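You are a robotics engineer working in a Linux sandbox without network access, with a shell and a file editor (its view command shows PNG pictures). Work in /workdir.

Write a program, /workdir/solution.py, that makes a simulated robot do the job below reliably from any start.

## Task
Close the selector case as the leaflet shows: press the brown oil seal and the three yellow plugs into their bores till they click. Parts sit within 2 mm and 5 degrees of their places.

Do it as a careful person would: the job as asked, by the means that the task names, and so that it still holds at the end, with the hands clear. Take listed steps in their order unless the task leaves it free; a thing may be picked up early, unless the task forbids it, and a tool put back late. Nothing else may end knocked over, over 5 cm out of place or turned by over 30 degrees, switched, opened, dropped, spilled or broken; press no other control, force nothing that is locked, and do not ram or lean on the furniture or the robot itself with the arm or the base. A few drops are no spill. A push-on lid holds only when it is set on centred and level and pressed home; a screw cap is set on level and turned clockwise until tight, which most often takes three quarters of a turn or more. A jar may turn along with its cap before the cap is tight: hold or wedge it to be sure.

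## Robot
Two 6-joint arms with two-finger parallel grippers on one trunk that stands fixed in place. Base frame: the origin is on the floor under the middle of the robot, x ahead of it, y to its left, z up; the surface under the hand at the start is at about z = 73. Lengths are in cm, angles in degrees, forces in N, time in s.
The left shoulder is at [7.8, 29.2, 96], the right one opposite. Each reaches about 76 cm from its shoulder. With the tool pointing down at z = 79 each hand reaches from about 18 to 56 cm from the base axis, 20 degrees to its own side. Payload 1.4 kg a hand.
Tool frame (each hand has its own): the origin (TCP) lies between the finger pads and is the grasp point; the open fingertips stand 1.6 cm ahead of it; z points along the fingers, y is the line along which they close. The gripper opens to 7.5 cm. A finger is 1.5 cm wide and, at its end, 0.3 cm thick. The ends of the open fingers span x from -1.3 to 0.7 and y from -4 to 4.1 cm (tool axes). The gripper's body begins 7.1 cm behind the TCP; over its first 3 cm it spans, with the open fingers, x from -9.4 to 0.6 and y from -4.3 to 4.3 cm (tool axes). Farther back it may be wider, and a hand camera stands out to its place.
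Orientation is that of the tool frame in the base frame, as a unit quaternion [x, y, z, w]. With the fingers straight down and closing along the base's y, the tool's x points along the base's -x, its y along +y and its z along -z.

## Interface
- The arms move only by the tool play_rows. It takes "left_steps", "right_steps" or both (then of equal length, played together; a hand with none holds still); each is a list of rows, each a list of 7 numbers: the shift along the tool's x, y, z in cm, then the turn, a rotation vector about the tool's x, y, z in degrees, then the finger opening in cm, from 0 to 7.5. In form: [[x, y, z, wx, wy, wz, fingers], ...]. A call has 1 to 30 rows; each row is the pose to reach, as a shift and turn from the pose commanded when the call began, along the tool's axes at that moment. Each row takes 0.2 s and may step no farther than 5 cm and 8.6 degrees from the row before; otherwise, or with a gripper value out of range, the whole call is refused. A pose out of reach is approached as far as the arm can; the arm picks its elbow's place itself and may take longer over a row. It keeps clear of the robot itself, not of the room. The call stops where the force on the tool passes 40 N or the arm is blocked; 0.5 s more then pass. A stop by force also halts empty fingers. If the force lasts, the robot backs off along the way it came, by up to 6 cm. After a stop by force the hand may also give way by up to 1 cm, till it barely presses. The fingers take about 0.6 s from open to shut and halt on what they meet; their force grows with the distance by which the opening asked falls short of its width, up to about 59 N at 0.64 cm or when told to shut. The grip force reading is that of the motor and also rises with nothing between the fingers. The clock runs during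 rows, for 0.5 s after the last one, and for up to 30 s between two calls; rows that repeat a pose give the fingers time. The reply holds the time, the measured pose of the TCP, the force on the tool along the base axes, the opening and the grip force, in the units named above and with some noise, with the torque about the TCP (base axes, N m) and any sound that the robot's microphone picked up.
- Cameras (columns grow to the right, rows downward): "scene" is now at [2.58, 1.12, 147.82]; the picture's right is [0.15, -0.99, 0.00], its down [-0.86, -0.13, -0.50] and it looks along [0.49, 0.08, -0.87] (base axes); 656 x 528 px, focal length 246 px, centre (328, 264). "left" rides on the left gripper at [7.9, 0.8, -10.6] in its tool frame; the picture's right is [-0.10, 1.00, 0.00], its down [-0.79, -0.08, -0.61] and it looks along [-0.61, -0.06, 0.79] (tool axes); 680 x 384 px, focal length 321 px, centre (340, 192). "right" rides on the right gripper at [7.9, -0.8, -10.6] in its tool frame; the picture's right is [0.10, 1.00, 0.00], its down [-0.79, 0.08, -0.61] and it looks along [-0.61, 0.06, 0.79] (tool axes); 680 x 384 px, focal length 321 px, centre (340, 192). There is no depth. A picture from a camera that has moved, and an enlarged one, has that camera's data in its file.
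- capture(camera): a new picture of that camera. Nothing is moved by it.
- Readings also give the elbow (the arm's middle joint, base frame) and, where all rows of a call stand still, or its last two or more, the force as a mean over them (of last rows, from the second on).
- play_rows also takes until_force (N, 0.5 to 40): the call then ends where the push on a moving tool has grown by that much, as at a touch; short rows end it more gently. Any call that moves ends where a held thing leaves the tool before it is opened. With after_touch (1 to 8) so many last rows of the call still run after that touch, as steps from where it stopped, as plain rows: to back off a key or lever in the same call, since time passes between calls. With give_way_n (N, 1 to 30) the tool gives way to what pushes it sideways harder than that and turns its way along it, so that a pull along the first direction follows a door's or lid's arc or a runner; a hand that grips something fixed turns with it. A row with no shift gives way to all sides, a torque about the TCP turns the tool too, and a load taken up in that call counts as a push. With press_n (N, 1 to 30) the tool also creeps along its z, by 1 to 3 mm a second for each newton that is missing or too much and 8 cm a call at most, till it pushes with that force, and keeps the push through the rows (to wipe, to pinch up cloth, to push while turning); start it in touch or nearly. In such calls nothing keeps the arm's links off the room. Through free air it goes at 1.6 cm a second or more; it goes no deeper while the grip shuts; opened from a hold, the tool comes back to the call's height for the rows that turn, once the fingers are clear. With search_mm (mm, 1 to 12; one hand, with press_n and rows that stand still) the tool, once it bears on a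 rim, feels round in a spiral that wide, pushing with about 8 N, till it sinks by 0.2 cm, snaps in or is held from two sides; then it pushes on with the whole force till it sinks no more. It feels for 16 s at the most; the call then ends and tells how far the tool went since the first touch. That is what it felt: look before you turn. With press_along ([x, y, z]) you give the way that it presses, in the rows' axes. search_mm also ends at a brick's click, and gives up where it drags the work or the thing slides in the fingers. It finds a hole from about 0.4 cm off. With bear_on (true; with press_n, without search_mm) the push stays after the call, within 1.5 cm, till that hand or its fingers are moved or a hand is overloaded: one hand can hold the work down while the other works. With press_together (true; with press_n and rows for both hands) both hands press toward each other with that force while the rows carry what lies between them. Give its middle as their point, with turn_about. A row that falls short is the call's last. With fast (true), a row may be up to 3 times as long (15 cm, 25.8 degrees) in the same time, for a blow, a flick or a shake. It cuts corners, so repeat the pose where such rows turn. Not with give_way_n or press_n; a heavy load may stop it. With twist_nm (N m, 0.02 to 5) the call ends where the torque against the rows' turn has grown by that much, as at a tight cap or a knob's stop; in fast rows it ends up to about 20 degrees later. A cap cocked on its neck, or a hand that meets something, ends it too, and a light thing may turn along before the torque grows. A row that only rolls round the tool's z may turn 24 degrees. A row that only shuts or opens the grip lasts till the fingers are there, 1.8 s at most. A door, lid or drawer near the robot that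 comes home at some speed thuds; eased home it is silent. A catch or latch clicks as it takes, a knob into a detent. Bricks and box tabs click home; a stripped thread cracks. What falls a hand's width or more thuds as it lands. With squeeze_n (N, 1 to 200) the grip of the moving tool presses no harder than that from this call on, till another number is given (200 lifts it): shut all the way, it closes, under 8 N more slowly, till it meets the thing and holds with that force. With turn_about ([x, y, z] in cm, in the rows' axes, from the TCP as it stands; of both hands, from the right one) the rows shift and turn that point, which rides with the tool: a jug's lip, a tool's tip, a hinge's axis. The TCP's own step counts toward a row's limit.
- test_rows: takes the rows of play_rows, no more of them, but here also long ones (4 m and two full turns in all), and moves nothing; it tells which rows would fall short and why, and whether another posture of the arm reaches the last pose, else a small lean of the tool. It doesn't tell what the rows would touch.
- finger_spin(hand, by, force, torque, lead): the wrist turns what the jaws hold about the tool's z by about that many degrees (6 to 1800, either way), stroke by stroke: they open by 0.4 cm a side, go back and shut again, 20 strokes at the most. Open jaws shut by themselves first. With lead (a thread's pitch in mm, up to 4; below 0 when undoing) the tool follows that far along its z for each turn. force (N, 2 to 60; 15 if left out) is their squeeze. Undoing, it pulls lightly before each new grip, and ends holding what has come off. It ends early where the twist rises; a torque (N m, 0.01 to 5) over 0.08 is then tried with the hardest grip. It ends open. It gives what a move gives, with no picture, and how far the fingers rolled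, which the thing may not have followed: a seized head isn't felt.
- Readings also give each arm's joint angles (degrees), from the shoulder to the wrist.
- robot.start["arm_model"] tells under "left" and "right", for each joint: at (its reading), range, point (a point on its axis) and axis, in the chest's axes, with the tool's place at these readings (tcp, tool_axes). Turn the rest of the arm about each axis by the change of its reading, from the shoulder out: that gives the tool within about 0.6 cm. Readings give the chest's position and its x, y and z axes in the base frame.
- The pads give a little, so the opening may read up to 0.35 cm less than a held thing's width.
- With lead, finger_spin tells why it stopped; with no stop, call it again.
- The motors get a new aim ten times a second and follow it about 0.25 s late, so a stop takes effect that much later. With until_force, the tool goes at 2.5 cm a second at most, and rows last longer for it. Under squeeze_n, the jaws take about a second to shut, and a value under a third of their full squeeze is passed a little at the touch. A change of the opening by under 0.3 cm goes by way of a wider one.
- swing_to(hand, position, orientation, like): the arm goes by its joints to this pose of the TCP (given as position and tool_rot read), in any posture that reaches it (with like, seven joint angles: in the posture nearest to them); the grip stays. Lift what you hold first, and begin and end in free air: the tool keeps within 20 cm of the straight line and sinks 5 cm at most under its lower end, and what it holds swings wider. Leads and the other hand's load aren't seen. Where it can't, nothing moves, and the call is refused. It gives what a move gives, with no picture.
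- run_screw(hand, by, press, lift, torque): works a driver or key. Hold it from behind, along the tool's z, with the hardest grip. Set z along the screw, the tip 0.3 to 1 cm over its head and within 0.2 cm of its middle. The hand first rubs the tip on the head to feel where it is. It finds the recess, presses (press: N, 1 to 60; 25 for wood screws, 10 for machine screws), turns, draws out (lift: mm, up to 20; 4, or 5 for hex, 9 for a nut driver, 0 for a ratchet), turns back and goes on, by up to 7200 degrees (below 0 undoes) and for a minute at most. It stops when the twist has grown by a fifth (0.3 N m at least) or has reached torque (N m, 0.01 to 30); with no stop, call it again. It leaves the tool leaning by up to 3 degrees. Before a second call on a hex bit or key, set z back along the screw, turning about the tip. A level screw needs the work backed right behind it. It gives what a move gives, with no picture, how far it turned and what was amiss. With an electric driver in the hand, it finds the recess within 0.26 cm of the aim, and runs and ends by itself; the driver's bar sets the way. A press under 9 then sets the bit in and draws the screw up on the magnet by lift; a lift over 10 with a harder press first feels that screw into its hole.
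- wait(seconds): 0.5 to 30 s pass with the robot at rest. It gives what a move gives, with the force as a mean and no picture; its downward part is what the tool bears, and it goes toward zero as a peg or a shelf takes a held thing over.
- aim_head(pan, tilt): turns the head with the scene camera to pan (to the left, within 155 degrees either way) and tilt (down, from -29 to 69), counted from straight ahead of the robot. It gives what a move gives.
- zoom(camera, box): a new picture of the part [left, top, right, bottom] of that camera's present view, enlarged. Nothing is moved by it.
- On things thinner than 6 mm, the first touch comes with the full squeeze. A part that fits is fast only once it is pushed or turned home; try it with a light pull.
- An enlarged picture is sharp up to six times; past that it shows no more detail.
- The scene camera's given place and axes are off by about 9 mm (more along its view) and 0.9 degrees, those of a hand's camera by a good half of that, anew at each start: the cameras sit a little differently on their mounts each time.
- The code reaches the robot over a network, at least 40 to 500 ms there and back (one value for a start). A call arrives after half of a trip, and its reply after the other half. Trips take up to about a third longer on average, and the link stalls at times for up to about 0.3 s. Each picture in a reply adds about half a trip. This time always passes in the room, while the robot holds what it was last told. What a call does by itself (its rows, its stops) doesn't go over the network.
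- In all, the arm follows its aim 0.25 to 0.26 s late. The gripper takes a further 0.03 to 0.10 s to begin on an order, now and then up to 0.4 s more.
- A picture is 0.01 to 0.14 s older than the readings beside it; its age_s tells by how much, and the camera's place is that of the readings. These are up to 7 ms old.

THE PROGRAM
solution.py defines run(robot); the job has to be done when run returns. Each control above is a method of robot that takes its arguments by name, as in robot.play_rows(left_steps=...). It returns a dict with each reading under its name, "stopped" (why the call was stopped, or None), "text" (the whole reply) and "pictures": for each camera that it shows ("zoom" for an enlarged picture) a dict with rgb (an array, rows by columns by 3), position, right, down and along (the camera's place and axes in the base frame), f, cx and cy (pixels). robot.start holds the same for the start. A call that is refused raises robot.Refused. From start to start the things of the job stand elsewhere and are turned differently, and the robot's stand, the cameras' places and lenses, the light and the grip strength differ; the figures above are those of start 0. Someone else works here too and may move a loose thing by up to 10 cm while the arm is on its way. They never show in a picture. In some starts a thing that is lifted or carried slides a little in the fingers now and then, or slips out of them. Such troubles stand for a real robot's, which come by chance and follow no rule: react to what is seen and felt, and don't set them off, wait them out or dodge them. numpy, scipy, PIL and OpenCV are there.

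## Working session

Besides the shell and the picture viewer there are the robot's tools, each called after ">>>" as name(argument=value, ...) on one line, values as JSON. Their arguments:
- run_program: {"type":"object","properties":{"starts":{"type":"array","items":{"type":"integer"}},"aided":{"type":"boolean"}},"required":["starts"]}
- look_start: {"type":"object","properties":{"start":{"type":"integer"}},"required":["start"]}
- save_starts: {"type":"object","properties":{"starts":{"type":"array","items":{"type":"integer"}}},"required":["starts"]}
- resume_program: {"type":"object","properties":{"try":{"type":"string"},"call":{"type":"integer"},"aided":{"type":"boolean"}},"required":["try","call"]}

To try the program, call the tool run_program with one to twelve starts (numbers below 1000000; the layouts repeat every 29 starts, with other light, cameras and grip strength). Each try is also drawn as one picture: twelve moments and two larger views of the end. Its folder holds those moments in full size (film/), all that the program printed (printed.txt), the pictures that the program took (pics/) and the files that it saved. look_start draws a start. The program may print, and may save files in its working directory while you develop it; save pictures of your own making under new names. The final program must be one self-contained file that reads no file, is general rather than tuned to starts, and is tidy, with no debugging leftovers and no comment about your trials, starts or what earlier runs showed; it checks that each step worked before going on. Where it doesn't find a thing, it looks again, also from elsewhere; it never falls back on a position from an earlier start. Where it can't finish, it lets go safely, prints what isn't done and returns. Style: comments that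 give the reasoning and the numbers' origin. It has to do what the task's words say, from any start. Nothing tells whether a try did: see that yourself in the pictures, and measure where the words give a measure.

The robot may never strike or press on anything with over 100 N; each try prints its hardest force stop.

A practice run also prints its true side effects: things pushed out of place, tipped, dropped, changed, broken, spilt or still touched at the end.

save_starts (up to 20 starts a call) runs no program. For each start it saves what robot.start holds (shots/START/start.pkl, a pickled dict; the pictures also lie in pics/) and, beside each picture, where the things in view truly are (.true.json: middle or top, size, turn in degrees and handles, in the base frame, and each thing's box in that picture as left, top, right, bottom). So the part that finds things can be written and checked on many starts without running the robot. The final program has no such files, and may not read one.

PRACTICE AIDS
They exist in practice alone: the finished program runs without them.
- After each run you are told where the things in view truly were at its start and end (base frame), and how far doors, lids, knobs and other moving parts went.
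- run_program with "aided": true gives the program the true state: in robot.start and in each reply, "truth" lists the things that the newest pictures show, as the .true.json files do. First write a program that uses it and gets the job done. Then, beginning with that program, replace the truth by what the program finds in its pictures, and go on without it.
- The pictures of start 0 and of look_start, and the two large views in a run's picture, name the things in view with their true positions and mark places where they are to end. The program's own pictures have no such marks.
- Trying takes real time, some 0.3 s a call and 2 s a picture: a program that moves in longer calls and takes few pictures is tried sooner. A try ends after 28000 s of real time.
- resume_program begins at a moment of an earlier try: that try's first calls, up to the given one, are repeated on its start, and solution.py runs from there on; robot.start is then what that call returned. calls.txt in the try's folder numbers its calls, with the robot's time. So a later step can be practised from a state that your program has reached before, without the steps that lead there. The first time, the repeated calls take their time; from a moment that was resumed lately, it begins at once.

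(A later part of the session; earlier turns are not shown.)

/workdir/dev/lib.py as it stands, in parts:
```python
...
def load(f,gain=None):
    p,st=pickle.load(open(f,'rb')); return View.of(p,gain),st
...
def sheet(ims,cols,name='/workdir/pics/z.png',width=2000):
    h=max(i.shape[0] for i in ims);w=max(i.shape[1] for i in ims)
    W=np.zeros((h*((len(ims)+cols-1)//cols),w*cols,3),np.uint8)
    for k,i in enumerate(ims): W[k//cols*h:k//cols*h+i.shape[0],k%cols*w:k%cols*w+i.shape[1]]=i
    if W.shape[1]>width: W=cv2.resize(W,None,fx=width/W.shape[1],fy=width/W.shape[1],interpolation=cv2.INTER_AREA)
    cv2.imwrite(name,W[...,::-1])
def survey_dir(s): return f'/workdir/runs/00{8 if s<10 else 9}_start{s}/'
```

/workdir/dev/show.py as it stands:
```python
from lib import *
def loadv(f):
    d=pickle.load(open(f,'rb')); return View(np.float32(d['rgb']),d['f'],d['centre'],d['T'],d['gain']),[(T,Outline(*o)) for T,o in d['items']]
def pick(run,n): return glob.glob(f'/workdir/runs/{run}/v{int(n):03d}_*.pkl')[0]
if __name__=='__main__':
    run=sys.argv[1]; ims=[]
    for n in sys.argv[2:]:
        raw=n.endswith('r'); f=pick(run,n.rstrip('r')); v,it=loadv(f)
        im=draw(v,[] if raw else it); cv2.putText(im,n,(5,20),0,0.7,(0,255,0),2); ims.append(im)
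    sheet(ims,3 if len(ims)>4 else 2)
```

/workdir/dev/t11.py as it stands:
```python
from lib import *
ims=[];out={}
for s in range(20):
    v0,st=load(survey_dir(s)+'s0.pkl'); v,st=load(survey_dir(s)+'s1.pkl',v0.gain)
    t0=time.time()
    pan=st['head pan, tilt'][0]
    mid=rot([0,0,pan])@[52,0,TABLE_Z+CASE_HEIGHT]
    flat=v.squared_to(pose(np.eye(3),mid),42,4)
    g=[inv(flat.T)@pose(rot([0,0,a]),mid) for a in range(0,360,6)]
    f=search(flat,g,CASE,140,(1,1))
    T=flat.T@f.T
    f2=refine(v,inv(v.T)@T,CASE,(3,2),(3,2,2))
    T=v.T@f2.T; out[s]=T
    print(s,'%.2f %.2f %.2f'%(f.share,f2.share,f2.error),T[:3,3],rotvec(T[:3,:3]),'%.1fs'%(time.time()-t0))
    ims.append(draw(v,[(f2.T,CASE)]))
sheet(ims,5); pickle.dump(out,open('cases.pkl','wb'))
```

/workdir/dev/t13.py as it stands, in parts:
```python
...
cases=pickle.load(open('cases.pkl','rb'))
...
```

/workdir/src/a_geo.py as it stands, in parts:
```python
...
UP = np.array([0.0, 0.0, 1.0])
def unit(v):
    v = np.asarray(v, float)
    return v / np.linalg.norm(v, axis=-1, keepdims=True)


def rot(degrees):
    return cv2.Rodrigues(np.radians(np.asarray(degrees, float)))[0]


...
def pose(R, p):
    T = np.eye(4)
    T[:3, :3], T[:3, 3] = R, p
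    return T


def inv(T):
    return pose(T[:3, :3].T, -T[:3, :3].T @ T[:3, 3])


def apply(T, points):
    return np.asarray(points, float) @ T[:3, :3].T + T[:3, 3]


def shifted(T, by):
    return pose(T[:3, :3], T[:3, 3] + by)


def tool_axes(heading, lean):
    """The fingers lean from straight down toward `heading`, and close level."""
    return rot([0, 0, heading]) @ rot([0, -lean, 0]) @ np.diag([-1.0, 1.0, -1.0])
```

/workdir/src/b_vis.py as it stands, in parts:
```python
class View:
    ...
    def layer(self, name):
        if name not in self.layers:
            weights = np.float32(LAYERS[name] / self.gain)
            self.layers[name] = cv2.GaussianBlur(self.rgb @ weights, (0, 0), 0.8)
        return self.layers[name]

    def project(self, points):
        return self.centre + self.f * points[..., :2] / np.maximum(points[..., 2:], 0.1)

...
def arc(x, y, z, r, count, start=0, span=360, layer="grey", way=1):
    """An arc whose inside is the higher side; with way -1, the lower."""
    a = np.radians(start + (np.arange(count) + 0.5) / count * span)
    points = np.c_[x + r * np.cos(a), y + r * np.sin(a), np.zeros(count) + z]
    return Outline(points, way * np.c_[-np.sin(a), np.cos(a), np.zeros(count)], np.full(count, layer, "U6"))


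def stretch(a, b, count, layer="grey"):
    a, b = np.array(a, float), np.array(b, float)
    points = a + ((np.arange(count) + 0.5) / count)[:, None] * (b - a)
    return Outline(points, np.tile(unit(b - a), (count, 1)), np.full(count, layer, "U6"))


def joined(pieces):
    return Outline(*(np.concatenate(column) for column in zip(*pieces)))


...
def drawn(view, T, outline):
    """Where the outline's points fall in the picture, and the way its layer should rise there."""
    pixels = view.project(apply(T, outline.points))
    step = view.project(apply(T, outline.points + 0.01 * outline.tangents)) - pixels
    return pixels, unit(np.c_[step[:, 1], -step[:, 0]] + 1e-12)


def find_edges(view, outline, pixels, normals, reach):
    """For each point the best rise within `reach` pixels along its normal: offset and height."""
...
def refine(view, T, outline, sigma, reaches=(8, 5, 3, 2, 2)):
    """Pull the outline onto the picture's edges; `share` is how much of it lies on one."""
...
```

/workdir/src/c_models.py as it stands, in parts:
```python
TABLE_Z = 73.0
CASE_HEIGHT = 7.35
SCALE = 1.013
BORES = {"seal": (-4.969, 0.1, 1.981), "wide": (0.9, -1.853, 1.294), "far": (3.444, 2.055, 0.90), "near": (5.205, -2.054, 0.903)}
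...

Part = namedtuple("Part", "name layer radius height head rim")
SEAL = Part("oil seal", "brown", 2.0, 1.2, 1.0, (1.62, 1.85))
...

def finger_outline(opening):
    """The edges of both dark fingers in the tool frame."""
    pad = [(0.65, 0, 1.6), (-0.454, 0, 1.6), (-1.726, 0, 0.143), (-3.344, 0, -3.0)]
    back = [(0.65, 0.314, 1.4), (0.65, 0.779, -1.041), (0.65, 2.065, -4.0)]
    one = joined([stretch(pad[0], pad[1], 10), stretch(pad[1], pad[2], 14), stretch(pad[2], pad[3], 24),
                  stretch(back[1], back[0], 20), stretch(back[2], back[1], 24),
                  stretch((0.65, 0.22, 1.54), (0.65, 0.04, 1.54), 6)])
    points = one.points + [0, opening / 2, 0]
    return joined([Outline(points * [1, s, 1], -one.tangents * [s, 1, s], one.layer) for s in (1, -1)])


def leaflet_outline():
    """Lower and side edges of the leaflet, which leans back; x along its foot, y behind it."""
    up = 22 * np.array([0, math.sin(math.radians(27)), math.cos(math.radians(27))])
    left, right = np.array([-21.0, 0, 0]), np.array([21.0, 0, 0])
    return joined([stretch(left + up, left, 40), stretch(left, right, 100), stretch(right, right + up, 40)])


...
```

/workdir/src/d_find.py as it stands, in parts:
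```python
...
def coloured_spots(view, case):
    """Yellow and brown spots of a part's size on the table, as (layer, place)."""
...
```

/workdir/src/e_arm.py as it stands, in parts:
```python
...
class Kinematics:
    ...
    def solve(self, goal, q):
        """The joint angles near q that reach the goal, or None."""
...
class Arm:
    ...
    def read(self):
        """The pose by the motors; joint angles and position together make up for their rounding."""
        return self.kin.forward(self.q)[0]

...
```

```bash
cd /workdir/dev; grep -n -i -m3 -B22 'stops so far: 1' ../runs/012_start8/printed.txt | grep -iE 'stop|time|force' | head; grep -n -i 'stop' ../runs/012_start8/calls.txt | head -3; python show.py 012_start8 12 13r 14 24 28 30r 47 49 53r
```

```text
400-left_ft_force: [0.2, -0.8, -0.1]
401-left_mean force: [0.14, -0.41, 0.04]
404-left_finger_force: 0.1
409-right_ft_force: [0.0, -1.5, 5.2]
410-right_mean force: [0.65, -0.71, 4.66]
413-right_finger_force: 51.6
420:stops so far: 1, the hardest at 40 N
422-time: 193.7
425-left_ft_force: [0.7, -0.6, 0.4]
428-left_finger_force: 0.1
```

View /workdir/pics/z.png

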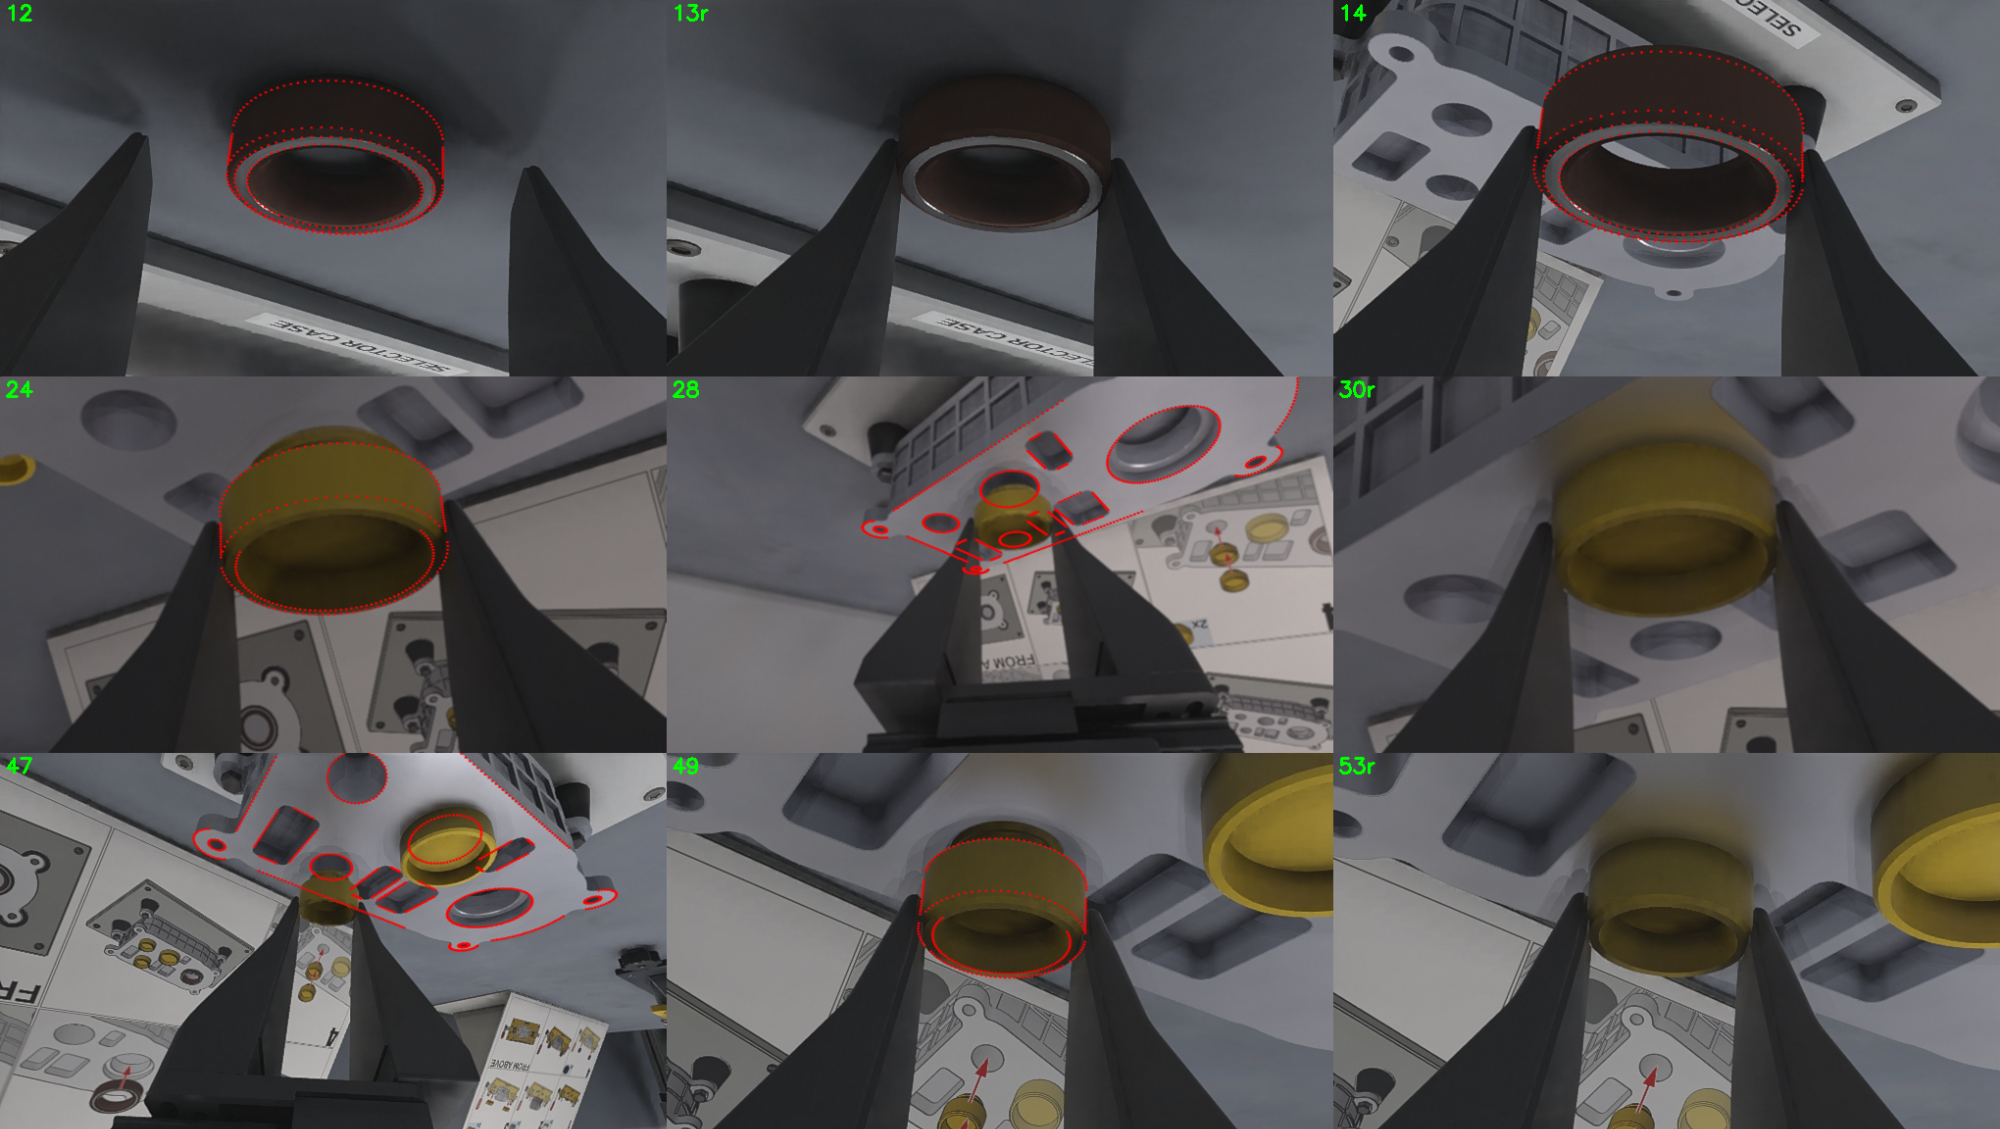

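```bash
cd /workdir/runs/012_start8; sed -n '108,135p' calls.txt | cut -c1-260
```

```text
108 149.5 s play_rows
109 149.6 s capture
110 150.0 s zoom
111 153.9 s play_rows
112 153.9 s capture
113 154.3 s zoom
114 158.2 s play_rows
115 158.3 s capture
116 158.6 s zoom
117 159.7 s play_rows
118 159.8 s capture
119 160.2 s zoom
120 162.0 s play_rows
121 163.8 s swing_to
122 165.1 s wait
123 166.6 s play_rows
124 168.3 s swing_to
125 169.6 s wait
126 169.6 s capture
127 171.7 s swing_to
128 173.0 s wait
129 174.7 s play_rows
130 174.8 s zoom
131 178.5 s play_rows
132 178.5 s zoom
133 181.9 s play_rows
134 181.9 s zoom
135 185.5 s play_rows
```

```bash
cd /workdir/dev; python - <<'E'
from show import *
ims=[]
for n in (9,12,14,23,24,30,32,46,49,53,70,72):
    v,it=loadv(pick('012_start8',n))
    if n==23: continue
    T=it[0][0]; c=v.project(T[:3,3]).astype(int)
    lay='brown' if n<15 else 'yellow'
    g=v.layer('grey'); t=v.layer(lay)
    def crop(a): return cv2.getRectSubPix(a,(330,250),(float(c[0]),float(c[1]-20)))
    ims.append(np.hstack([np.uint8(np.clip(crop(np.sqrt(np.maximum(g,0))*20),0,255)),np.uint8(np.clip(crop(t)*3+40,0,255))])[...,None].repeat(3,2))
sheet(ims,3)
E
```

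```text
(no output)
```

View /workdir/pics/z.png

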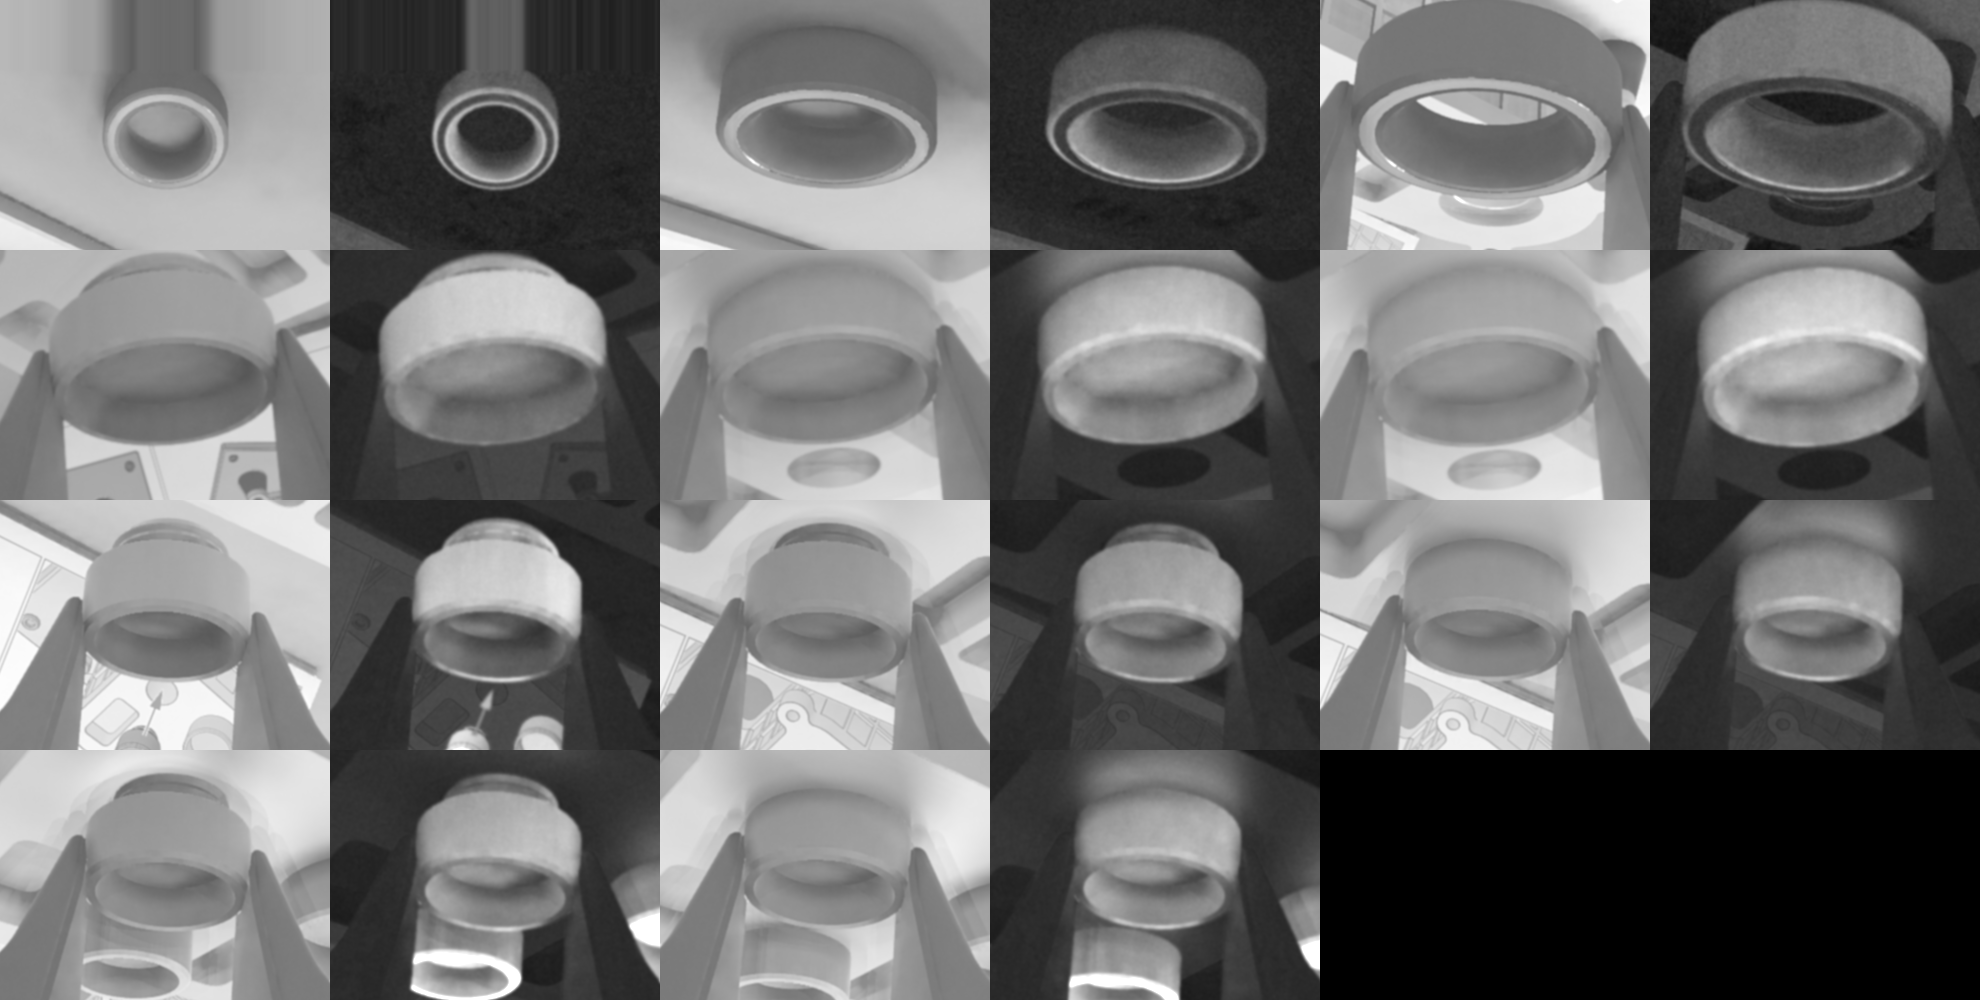

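```bash
cd /workdir/src; python - <<'E'
s=open('c_models.py').read()
a=s.index('Part = namedtuple'); b=s.index('def finger_outline')
s=s[:a]+'''Part = namedtuple("Part", "name layer radius height head chamfer rim")
SEAL = Part("oil seal", "brown", 2.0, 1.2, 1.0, 0.08, (1.62, 1.85))
WIDE = Part("wide plug", "yellow", 1.7, 1.7, 0.95, 0.08, (1.48,))
NARROW = Part("narrow plug", "yellow", 1.25, 1.7, 0.95, 0.08, (1.03,))


def facing(T):
    """The same round thing (camera frame), with its x turned toward the camera."""
    y = unit(np.cross(T[:3, 3], T[:3, 2]))
    return pose(np.c_[np.cross(y, T[:3, 2]), y, T[:3, 2]], T[:3, 3])


def part_outline(part, T):
    """A part's edges as they show at the pose T, which faces the camera."""
    eye, R = inv(T)[:3, 3], part.radius
    ring = arc(0, 0, 0, 1, 96, layer=part.layer)
    # The silhouette is, all round, the corner of the profile that stands out the most.
    profile = np.array([(R - part.chamfer, 0), (R, -part.chamfer), (R, -part.head)])
    r, z = profile[np.argmax((profile[:, 0] - ring.points[:, :1] * eye[0]) / (eye[2] - profile[:, 1]), 1)].T
    pieces = [ring._replace(points=np.c_[ring.points[:, :2] * r[:, None], z])]
    if eye[0] > 2 * R:
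        x = R * R / eye[0]
        y = math.sqrt(R * R - x * x)
        top, bottom = -0.2, 0.1 - part.head
        pieces += [stretch((x, y, bottom), (x, y, top), 14, part.layer), stretch((x, -y, top), (x, -y, bottom), 14, part.layer)]
    pieces.append(arc(0, 0, 0, part.rim[0], 72, way=-1))  # inside the rim or the band it is darker
    if part.layer == "brown":
        pieces += [arc(0, 0, 0, part.rim[1], 72), arc(0, 0, 0, part.rim[0], 48, layer="brown")]
    return joined(pieces)


'''+s[b:]
s=s.replace("CASE_HEIGHT = 7.35","CASE_HEIGHT = 7.6")
open('c_models.py','w').write(s)
E
cd ../dev; cat > ba3.py <<'E'
from show import *
from scipy.optimize import least_squares
def ba(part,files,rounds=3):
    V=[]
    for f in files:
        v,it=loadv(f); V.append([v,facing(it[0][0])])
    def mk(x): return part._replace(head=x[0],chamfer=x[1],rim=tuple(x[2:]))
    x=np.array([part.head,part.chamfer,*part.rim])
    for rd in range(rounds):
        A=np.zeros((len(x),len(x)));b=np.zeros(len(x));sh=[]
        for it in V:
            v,T=it; p=mk(x); o=part_outline(p,T)
            f=refine(v,T,o,(1,3),(4,3,2,2)); T=it[1]=facing(f.T); sh.append(f[1:]); o=part_outline(p,T)
            px,n=drawn(v,T,o); off,h=find_edges(v,o,px,n,3); ok=h>1.5
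            w=ok/(1+(off/0.5)**2)
            cols=[]
            for k in range(len(x)):
                d=np.zeros(len(x));d[k]=1e-4
                cols.append(np.clip(np.sum((drawn(v,T,part_outline(mk(x+d),T))[0]-px)*n,1)/1e-4,-200,200))
            Js=np.array(cols).T
            X=apply(T,o.points); slope=v.f*np.c_[n,-np.sum(n*X[:,:2],1)/X[:,2]]/X[:,2:]
            Jp=np.c_[slope,np.radians(np.cross(X-T[:3,3],slope))]
            H=np.linalg.inv(Jp.T*w@Jp+1e-4*np.eye(6)); Jr=Js-Jp@H@(Jp.T*w@Js)
            A+=Jr.T*w@Jr; b+=Jr.T@(w*off)
        x=x+np.linalg.solve(A+np.eye(len(x)),b); print(part.name,np.round(x,3).tolist(),np.mean(sh,0))
    return mk(x),V
if __name__=='__main__':
    R='012_start8'
    for part,ns in ((SEAL,[3,9,10,11,12,13,14]),(WIDE,[4,16,17,18,19,20,21,24,30,32,34,36]),(NARROW,[2,7,38,39,40,41,42,43,46,49,51,53,57,58,59,60,61,62,63,66,70,72])):
        p,V=ba(part,[pick(R,n) for n in ns],6)
        for n,(v,T) in zip(ns,V):
            f=refine(v,T,part_outline(p,T),(1,3),(3,2,2)); W=v.T@f.T
            print('  ',n,'%.2f %.2f'%f[1:],f.T[:3,3],np.degrees(f.T[:3,2]),W[:3,3],np.degrees(W[:2,2]))
E
python ba3.py
```

```text
oil seal [1.051, 0.069, 1.621, 1.85] [0.75 0.3 ]
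oil seal [1.07, 0.062, 1.622, 1.851] [0.8 0.3]
oil seal [1.077, 0.058, 1.621, 1.851] [0.82 0.27]
oil seal [1.082, 0.056, 1.622, 1.852] [0.83 0.26]
oil seal [1.084, 0.054, 1.621, 1.852] [0.83 0.26]
oil seal [1.084, 0.053, 1.621, 1.852] [0.83 0.25]
   3 0.97 0.16 [ 9.91 11.14 80.01] [ -0.03 -30.97 -48.21] [39.01 -6.31 73.39] [-0.59 -0.13]
   9 0.92 0.21 [ 0.01 -6.91 15.68] [ -1.83  52.58 -22.68] [38.59 -5.95 73.71] [-0.11 -0.  ]
   10 0.85 0.22 [-0.03 -2.75 13.93] [ -2.8   52.52 -22.73] [38.49 -5.85 73.76] [0.27 0.17]
   11 0.82 0.32 [-0.29 -0.9  13.22] [ -2.73  52.46 -22.86] [38.53 -5.83 73.77] [0.15 0.09]
   12 0.79 0.27 [-0.26 -1.   13.28] [ -2.89  52.42 -22.94] [38.53 -5.83 73.79] [0.14 0.1 ]
   13 0.72 0.28 [-0.25 -0.99 13.25] [ -2.98  52.44 -22.88] [38.52 -5.83 73.8 ] [0.2  0.03]
   14 0.71 0.29 [-0.24 -0.99 13.24] [ -3.01  52.48 -22.79] [38.18 -6.29 88.74] [1.42 1.04]
wide plug [0.985, 0.088, 1.478] [0.67 0.24]
wide plug [1.002, 0.09, 1.477] [0.79 0.22]
wide plug [1.006, 0.09, 1.477] [0.83 0.16]
wide plug [1.007, 0.091, 1.477] [0.83 0.16]
wide plug [1.008, 0.091, 1.477] [0.83 0.16]
wide plug [1.008, 0.09, 1.477] [0.83 0.17]
   4 0.94 0.12 [-13.85   9.7   80.51] [  0.33 -30.8  -48.31] [38.47 17.48 73.8 ] [-0.76 -0.51]
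   16 0.99 0.19 [ 0.32 -7.14 15.4 ] [  2.82  52.45 -22.89] [37.98 17.46 74.29] [-0.41 -0.44]
   17 0.95 0.15 [ 0.38 -3.07 14.09] [  2.26  52.45 -22.95] [37.96 17.25 74.21] [ 0.01 -0.51]
   18 0.93 0.13 [ 0.65 -1.25 13.23] [  2.32  52.5  -22.82] [37.91 17.24 74.26] [-0.04 -0.49]
   19 0.87 0.15 [ 0.6  -1.34 13.37] [  2.36  52.58 -22.63] [37.97 17.22 74.22] [ 0.05 -0.6 ]
   20 0.69 0.18 [ 0.6  -1.31 13.39] [  2.54  52.62 -22.52] [37.96 17.17 74.22] [ 0.13 -0.46]
   21 0.78 0.15 [ 0.6  -1.31 13.41] [  2.43  52.59 -22.61] [37.28 17.51 89.57] [ 1.53 -1.1 ]
   24 0.73 0.20 [ 0.6  -1.32 13.43] [  2.64  52.6  -22.56] [51.82 -0.22 85.01] [0.67 0.37]
   30 0.74 0.17 [ 0.6  -1.32 13.42] [  2.85  52.3  -23.23] [51.69 -0.27 81.26] [-0.07 -0.21]
   32 0.77 0.16 [ 0.6  -1.31 13.41] [  3.09  52.22 -23.37] [51.69 -0.27 81.26] [-0.17  0.08]
   34 0.76 0.25 [ 0.6  -1.31 13.41] [  3.45  52.27 -23.21] [51.7  -0.27 81.25] [-0.11  0.3 ]
   36 0.83 0.20 [ 0.6 -1.3 13.4] [  3.23  52.22 -23.36] [51.69 -0.27 81.26] [-0.28  0.11]
narrow plug [0.969, 0.077, 1.03] [0.72 0.22]
narrow plug [0.999, 0.078, 1.027] [0.74 0.21]
narrow plug [1.008, 0.078, 1.027] [0.83 0.16]
narrow plug [1.011, 0.078, 1.027] [0.83 0.15]
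narrow plug [1.012, 0.078, 1.027] [0.83 0.15]
narrow plug [1.012, 0.078, 1.027] [0.83 0.15]
   2 0.94 0.11 [20.17 -2.06 88.67] [ -0.4  -30.6  -48.44] [ 55.6  -15.2   73.38] [-1.06  0.21]
   7 0.95 0.12 [16.77 13.84 77.99] [ -0.44 -30.81 -48.3 ] [ 36.24 -13.44  73.58] [-0.81  0.27]
   38 0.94 0.13 [ 0.52 -7.17 15.64] [ -2.52  52.58 -22.63] [ 54.63 -14.8   74.19] [-0.46  0.27]
   39 0.99 0.08 [-0.12 -3.15 13.94] [ -2.56  52.58 -22.61] [ 54.64 -14.79  74.2 ] [-0.04  0.36]
   40 0.98 0.10 [-0.17 -1.21 13.08] [ -2.44  52.62 -22.54] [ 54.64 -14.73  74.19] [0.05 0.43]
   41 0.99 0.11 [-0.18 -1.16 13.06] [ -2.29  52.65 -22.49] [ 54.65 -14.74  74.19] [-0.01  0.42]
   42 0.78 0.14 [-0.23 -1.13 13.07] [ -2.75  52.6  -22.56] [ 54.66 -14.66  74.19] [-0.01  0.09]
   43 0.81 0.17 [-0.22 -1.13 13.11] [ -2.78  52.54 -22.68] [ 54.01 -14.99  87.66] [2.23 0.74]
   46 0.79 0.18 [-0.22 -1.13 13.1 ] [ -2.83  52.58 -22.58] [55.86 -2.96 84.8 ] [0.81 0.13]
   49 0.76 0.21 [-0.23 -1.13 13.08] [ -2.93  52.62 -22.48] [55.7  -2.63 81.74] [0.88 0.32]
   51 0.62 0.21 [-0.22 -1.13 13.09] [ -3.04  52.56 -22.6 ] [55.7  -2.63 81.23] [0.57 0.09]
   53 0.64 0.26 [-0.22 -1.13 13.12] [ -3.06  52.47 -22.8 ] [55.72 -2.61 81.2 ] [0.21 0.04]
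   57 0.93 0.13 [-0.08 -6.78 15.33] [ -3.15  52.43 -22.88] [ 35.71 -13.36  74.22] [-0.08 -0.16]
   58 0.89 0.10 [ 0.06 -2.49 13.98] [ -2.7   52.23 -23.39] [ 35.65 -13.18  74.16] [0.17 0.28]
   59 0.87 0.15 [-0.18 -0.76 13.22] [ -2.62  52.37 -23.09] [ 35.7  -13.15  74.16] [-0.01  0.36]
   60 0.89 0.12 [-0.22 -0.81 13.3 ] [ -2.49  52.5  -22.82] [ 35.68 -13.13  74.16] [0.01 0.33]
   61 0.94 0.13 [-0.27 -0.98 13.09] [ -2.77  52.49 -22.8 ] [ 35.66 -13.11  74.16] [0.03 0.28]
   62 0.71 0.12 [-0.24 -0.95 13.09] [ -2.86  52.47 -22.84] [ 35.63 -13.09  74.15] [0.03 0.09]
   63 0.73 0.15 [-0.24 -0.95 13.09] [ -2.91  52.53 -22.69] [ 35.29 -13.47  89.59] [1.09 0.73]
   66 0.77 0.20 [-0.24 -0.95 13.1 ] [ -2.89  52.5  -22.75] [51.72 -4.68 84.9 ] [0.69 0.24]
   70 0.67 0.20 [-0.24 -0.95 13.12] [ -2.74  52.43 -22.94] [51.53 -4.41 81.75] [0.1  0.33]
   72 0.61 0.25 [-0.24 -0.95 13.14] [ -2.82  52.44 -22.91] [51.54 -4.4  81.22] [-0.01  0.27]
```

```bash
cd /workdir/src; python - <<'E'
s=open('c_models.py').read()
s=s.replace('2.0, 1.2, 1.0, 0.08, (1.62, 1.85)','2.0, 1.2, 1.08, 0.055, (1.621, 1.852)').replace('1.7, 1.7, 0.95, 0.08, (1.48,)','1.7, 1.7, 1.01, 0.09, (1.477,)').replace('1.25, 1.7, 0.95, 0.08, (1.03,)','1.25, 1.7, 1.01, 0.08, (1.027,)')
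s=s.replace("CASE_HEIGHT = 7.6","CASE_HEIGHT = 7.5").replace("SCALE = 1.013","SCALE = 1.025").replace("math.radians(27)","math.radians(29)")
open('c_models.py','w').write(s)
E
cd ../dev; sed -i 's/\[a-d\]_/[a-f]_/' lib.py; python t11.py >/dev/null; python t13.py | grep -v '^  ' | cut -c1-70 | head -5
cat > t14.py <<'E'
from lib import *
lay=pickle.load(open('lay.pkl','rb'))
def spheres(w):
    f=[(0.1,0.1,1.2,0.5),(-0.5,0.2,0,1.1),(-1.1,0.5,-2,1.7),(-1.8,1.0,-4.5,2.4)]
    S=[(x,s*(w/2+y),z,r) for x,y,z,r in f for s in (-1,1)]
    S+=[(x,y,-9,2.4) for x in (-7.4,-4.4,-1.4) for y in (-3,0,3)]+[(-4.4,0,-13,3.5),(-4.4,0,-17,3.5),(4,0,-11.5,1.5),(8.5,0,-11.4,2.8)]
    return np.array(S)
def boxdist(P,T,lo,hi):
    L=apply(inv(T),P); d=np.maximum(np.array(lo)-L,L-np.array(hi))
    return np.linalg.norm(np.maximum(d,0),axis=-1)+np.minimum(d.max(-1),0)
def truth(s):
    tr={}
    for f in glob.glob(f'../shots/{s}/pics/*.true.json'):
        for t in json.load(open(f))['things']:
            if 'plug' in t['name'] or 'seal' in t['name']: tr[tuple(t['centre'])]={'oil ':SEAL,'wide':WIDE,'narr':NARROW}[t['name'][:4]]
    return tr
def layout(s):
    v0,st=load(survey_dir(s)+'s0.pkl'); v,st=load(survey_dir(s)+'s1.pkl',v0.gain)
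    C,L=lay[s]; cases=pickle.load(open('cases.pkl','rb')); v.T=C@inv(cases[s])@v.T
    sp=np.array([p for l,p in coloured_spots(v,C)]); tr=truth(s)
    e=np.median([min((p-c for p in sp),key=np.linalg.norm) for c in tr],0); e[2]=0
    return shifted(C,-e),shifted(L,-e),tr
if __name__=='__main__':
  for s in map(int,sys.argv[1:]):
    C,L,tr=layout(s); st=pickle.load(open(f'../shots/{s}/start.pkl','rb'))
    obst=[(C,(-9.1,-4.9,-8),(9.1,4.7,0)),(C,(-12.6,-7.9,-8),(11.5,7.7,-6.5)),(L@pose(rot([-29,0,0]),[0,0,0]),(-21,0,0),(21,1,31)),(np.eye(4),(-8,-41,86),(15,41,90)),(np.eye(4),(-999,-999,0),(999,999,73))]
    print(s,'case',C[:2,3],'leaf',(inv(C)@L)[:2,3])
    for c,part in tr.items():
        top=np.array([c[0],c[1],73+part.height]); S=spheres(2*part.radius+2)
        res=[]
        for side in ('left','right'):
            K=Kinematics(st,side); d=top[:2]-K.points[0,:2]; r=np.linalg.norm(d); b=math.degrees(math.atan2(d[1],d[0]))
            if r>72: continue
            if apply(inv(C),top)[1]<6: continue
            for tau in (0,-10,10,-20,20,-30,30):
                best=[]
                for dh in range(-130,131,10):
                    for lam in range(-35,56,5):
                        R=rot([0,0,b+dh])@rot([tau,0,0])@tool_axes(0,lam)
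                        G=pose(R,top-0.7*UP-R@[0.65 if lam>0 else -0.45,0,1.6])
                        P=apply(G,S[:,:3]); 
                        cl=min((boxdist(P,*o)-S[:,3])[(8 if i==4 else 0):].min() for i,o in enumerate(obst))
                        if cl<0.3: continue
                        q=K.solve(shifted(G,1.5*UP+0.5*np.r_[d/r,0]),np.array([b,60.,50,20,90,0]))
                        if q is not None: best.append((round(float(cl),1),dh,lam,int(q[2])))
                if best: res.append((side,int(r),tau,len(best),sorted(best)[-3:]))
                if best and tau==0: break
        if apply(inv(C),top)[1]>=6:
            print('  ',part.name,apply(inv(C),top)[:2])
            for x in res: print('       ',x)
E
(python t14.py 1 15 5 > /tmp/a.txt &  python t14.py 3 18 4 13 > /tmp/b.txt; wait); cat /tmp/a.txt /tmp/b.txt
```

```text
0 1.00 0.05 [-9.29 17.12 -6.7 ] [-0.65  0.42 -4.93] 0.7 [('yellow', [1
1 1.00 0.05 [ 0.22 17.55 -6.64] [-0.6  -0.15  1.08] 0.7 [('yellow', [3
2 1.00 0.07 [-10.02  10.99  -6.59] [-0.72  0.15  7.17] 0.7 [('brown', 
3 0.68 0.05 [10.06 18.24 -7.83] [ 0.54  0.7  -2.79] 0.6 [('yellow', [1
4 1.00 0.05 [-2.3  16.66 -6.52] [-0.72  0.35 -0.15] 0.6 [('yellow', [-
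1 case [53.65 -3.88] leaf [ 0.22 17.55]
   wide plug [ 3.26 12.96]
        ('right', 64, 0, 4, [(0.4, 20, 40, 22), (0.5, 40, 50, 34), (0.8, 30, 45, 35)])
15 case [53.74 -3.77] leaf [ 3.49 13.41]
   wide plug [-27.52  16.4 ]
        ('left', 64, 0, 21, [(3.1, 0, 40, 41), (3.1, 10, 40, 39), (3.1, 20, 40, 32)])
5 case [ 38.78 -37.21] leaf [10.96 18.51]
   narrow plug [ 2.81 10.57]
        ('right', 41, 0, 127, [(2.5, -30, 5, 80), (2.5, -10, 5, 79), (2.9, -20, 5, 79)])
   narrow plug [-11.09  13.1 ]
        ('right', 50, 0, 193, [(3.5, -50, 15, 55), (3.8, -60, 20, 60), (3.8, -60, 25, 65)])
3 case [53.64  0.98] leaf [10.06 18.24]
   narrow plug [ 0.78 11.76]
18 case [51.16 24.6 ] leaf [-2.43 18.53]
   oil seal [ 9.85 12.87]
        ('left', 61, 0, 6, [(1.3, -40, 45, 52), (1.4, -30, 35, 34), (1.4, -30, 40, 50)])
4 case [53.62 -3.94] leaf [-2.3  16.66]
   wide plug [-19.78  10.98]
        ('left', 60, 0, 47, [(4.3, 20, 35, 51), (4.4, 20, 30, 32), (4.6, 10, 30, 37)])
13 case [37.04 38.74] leaf [ 2.93 15.8 ]
   wide plug [-6.53  9.65]
        ('left', 38, 0, 32, [(1.7, 20, 5, 90), (1.7, 20, 10, 98), (1.8, 10, 10, 98)])
```

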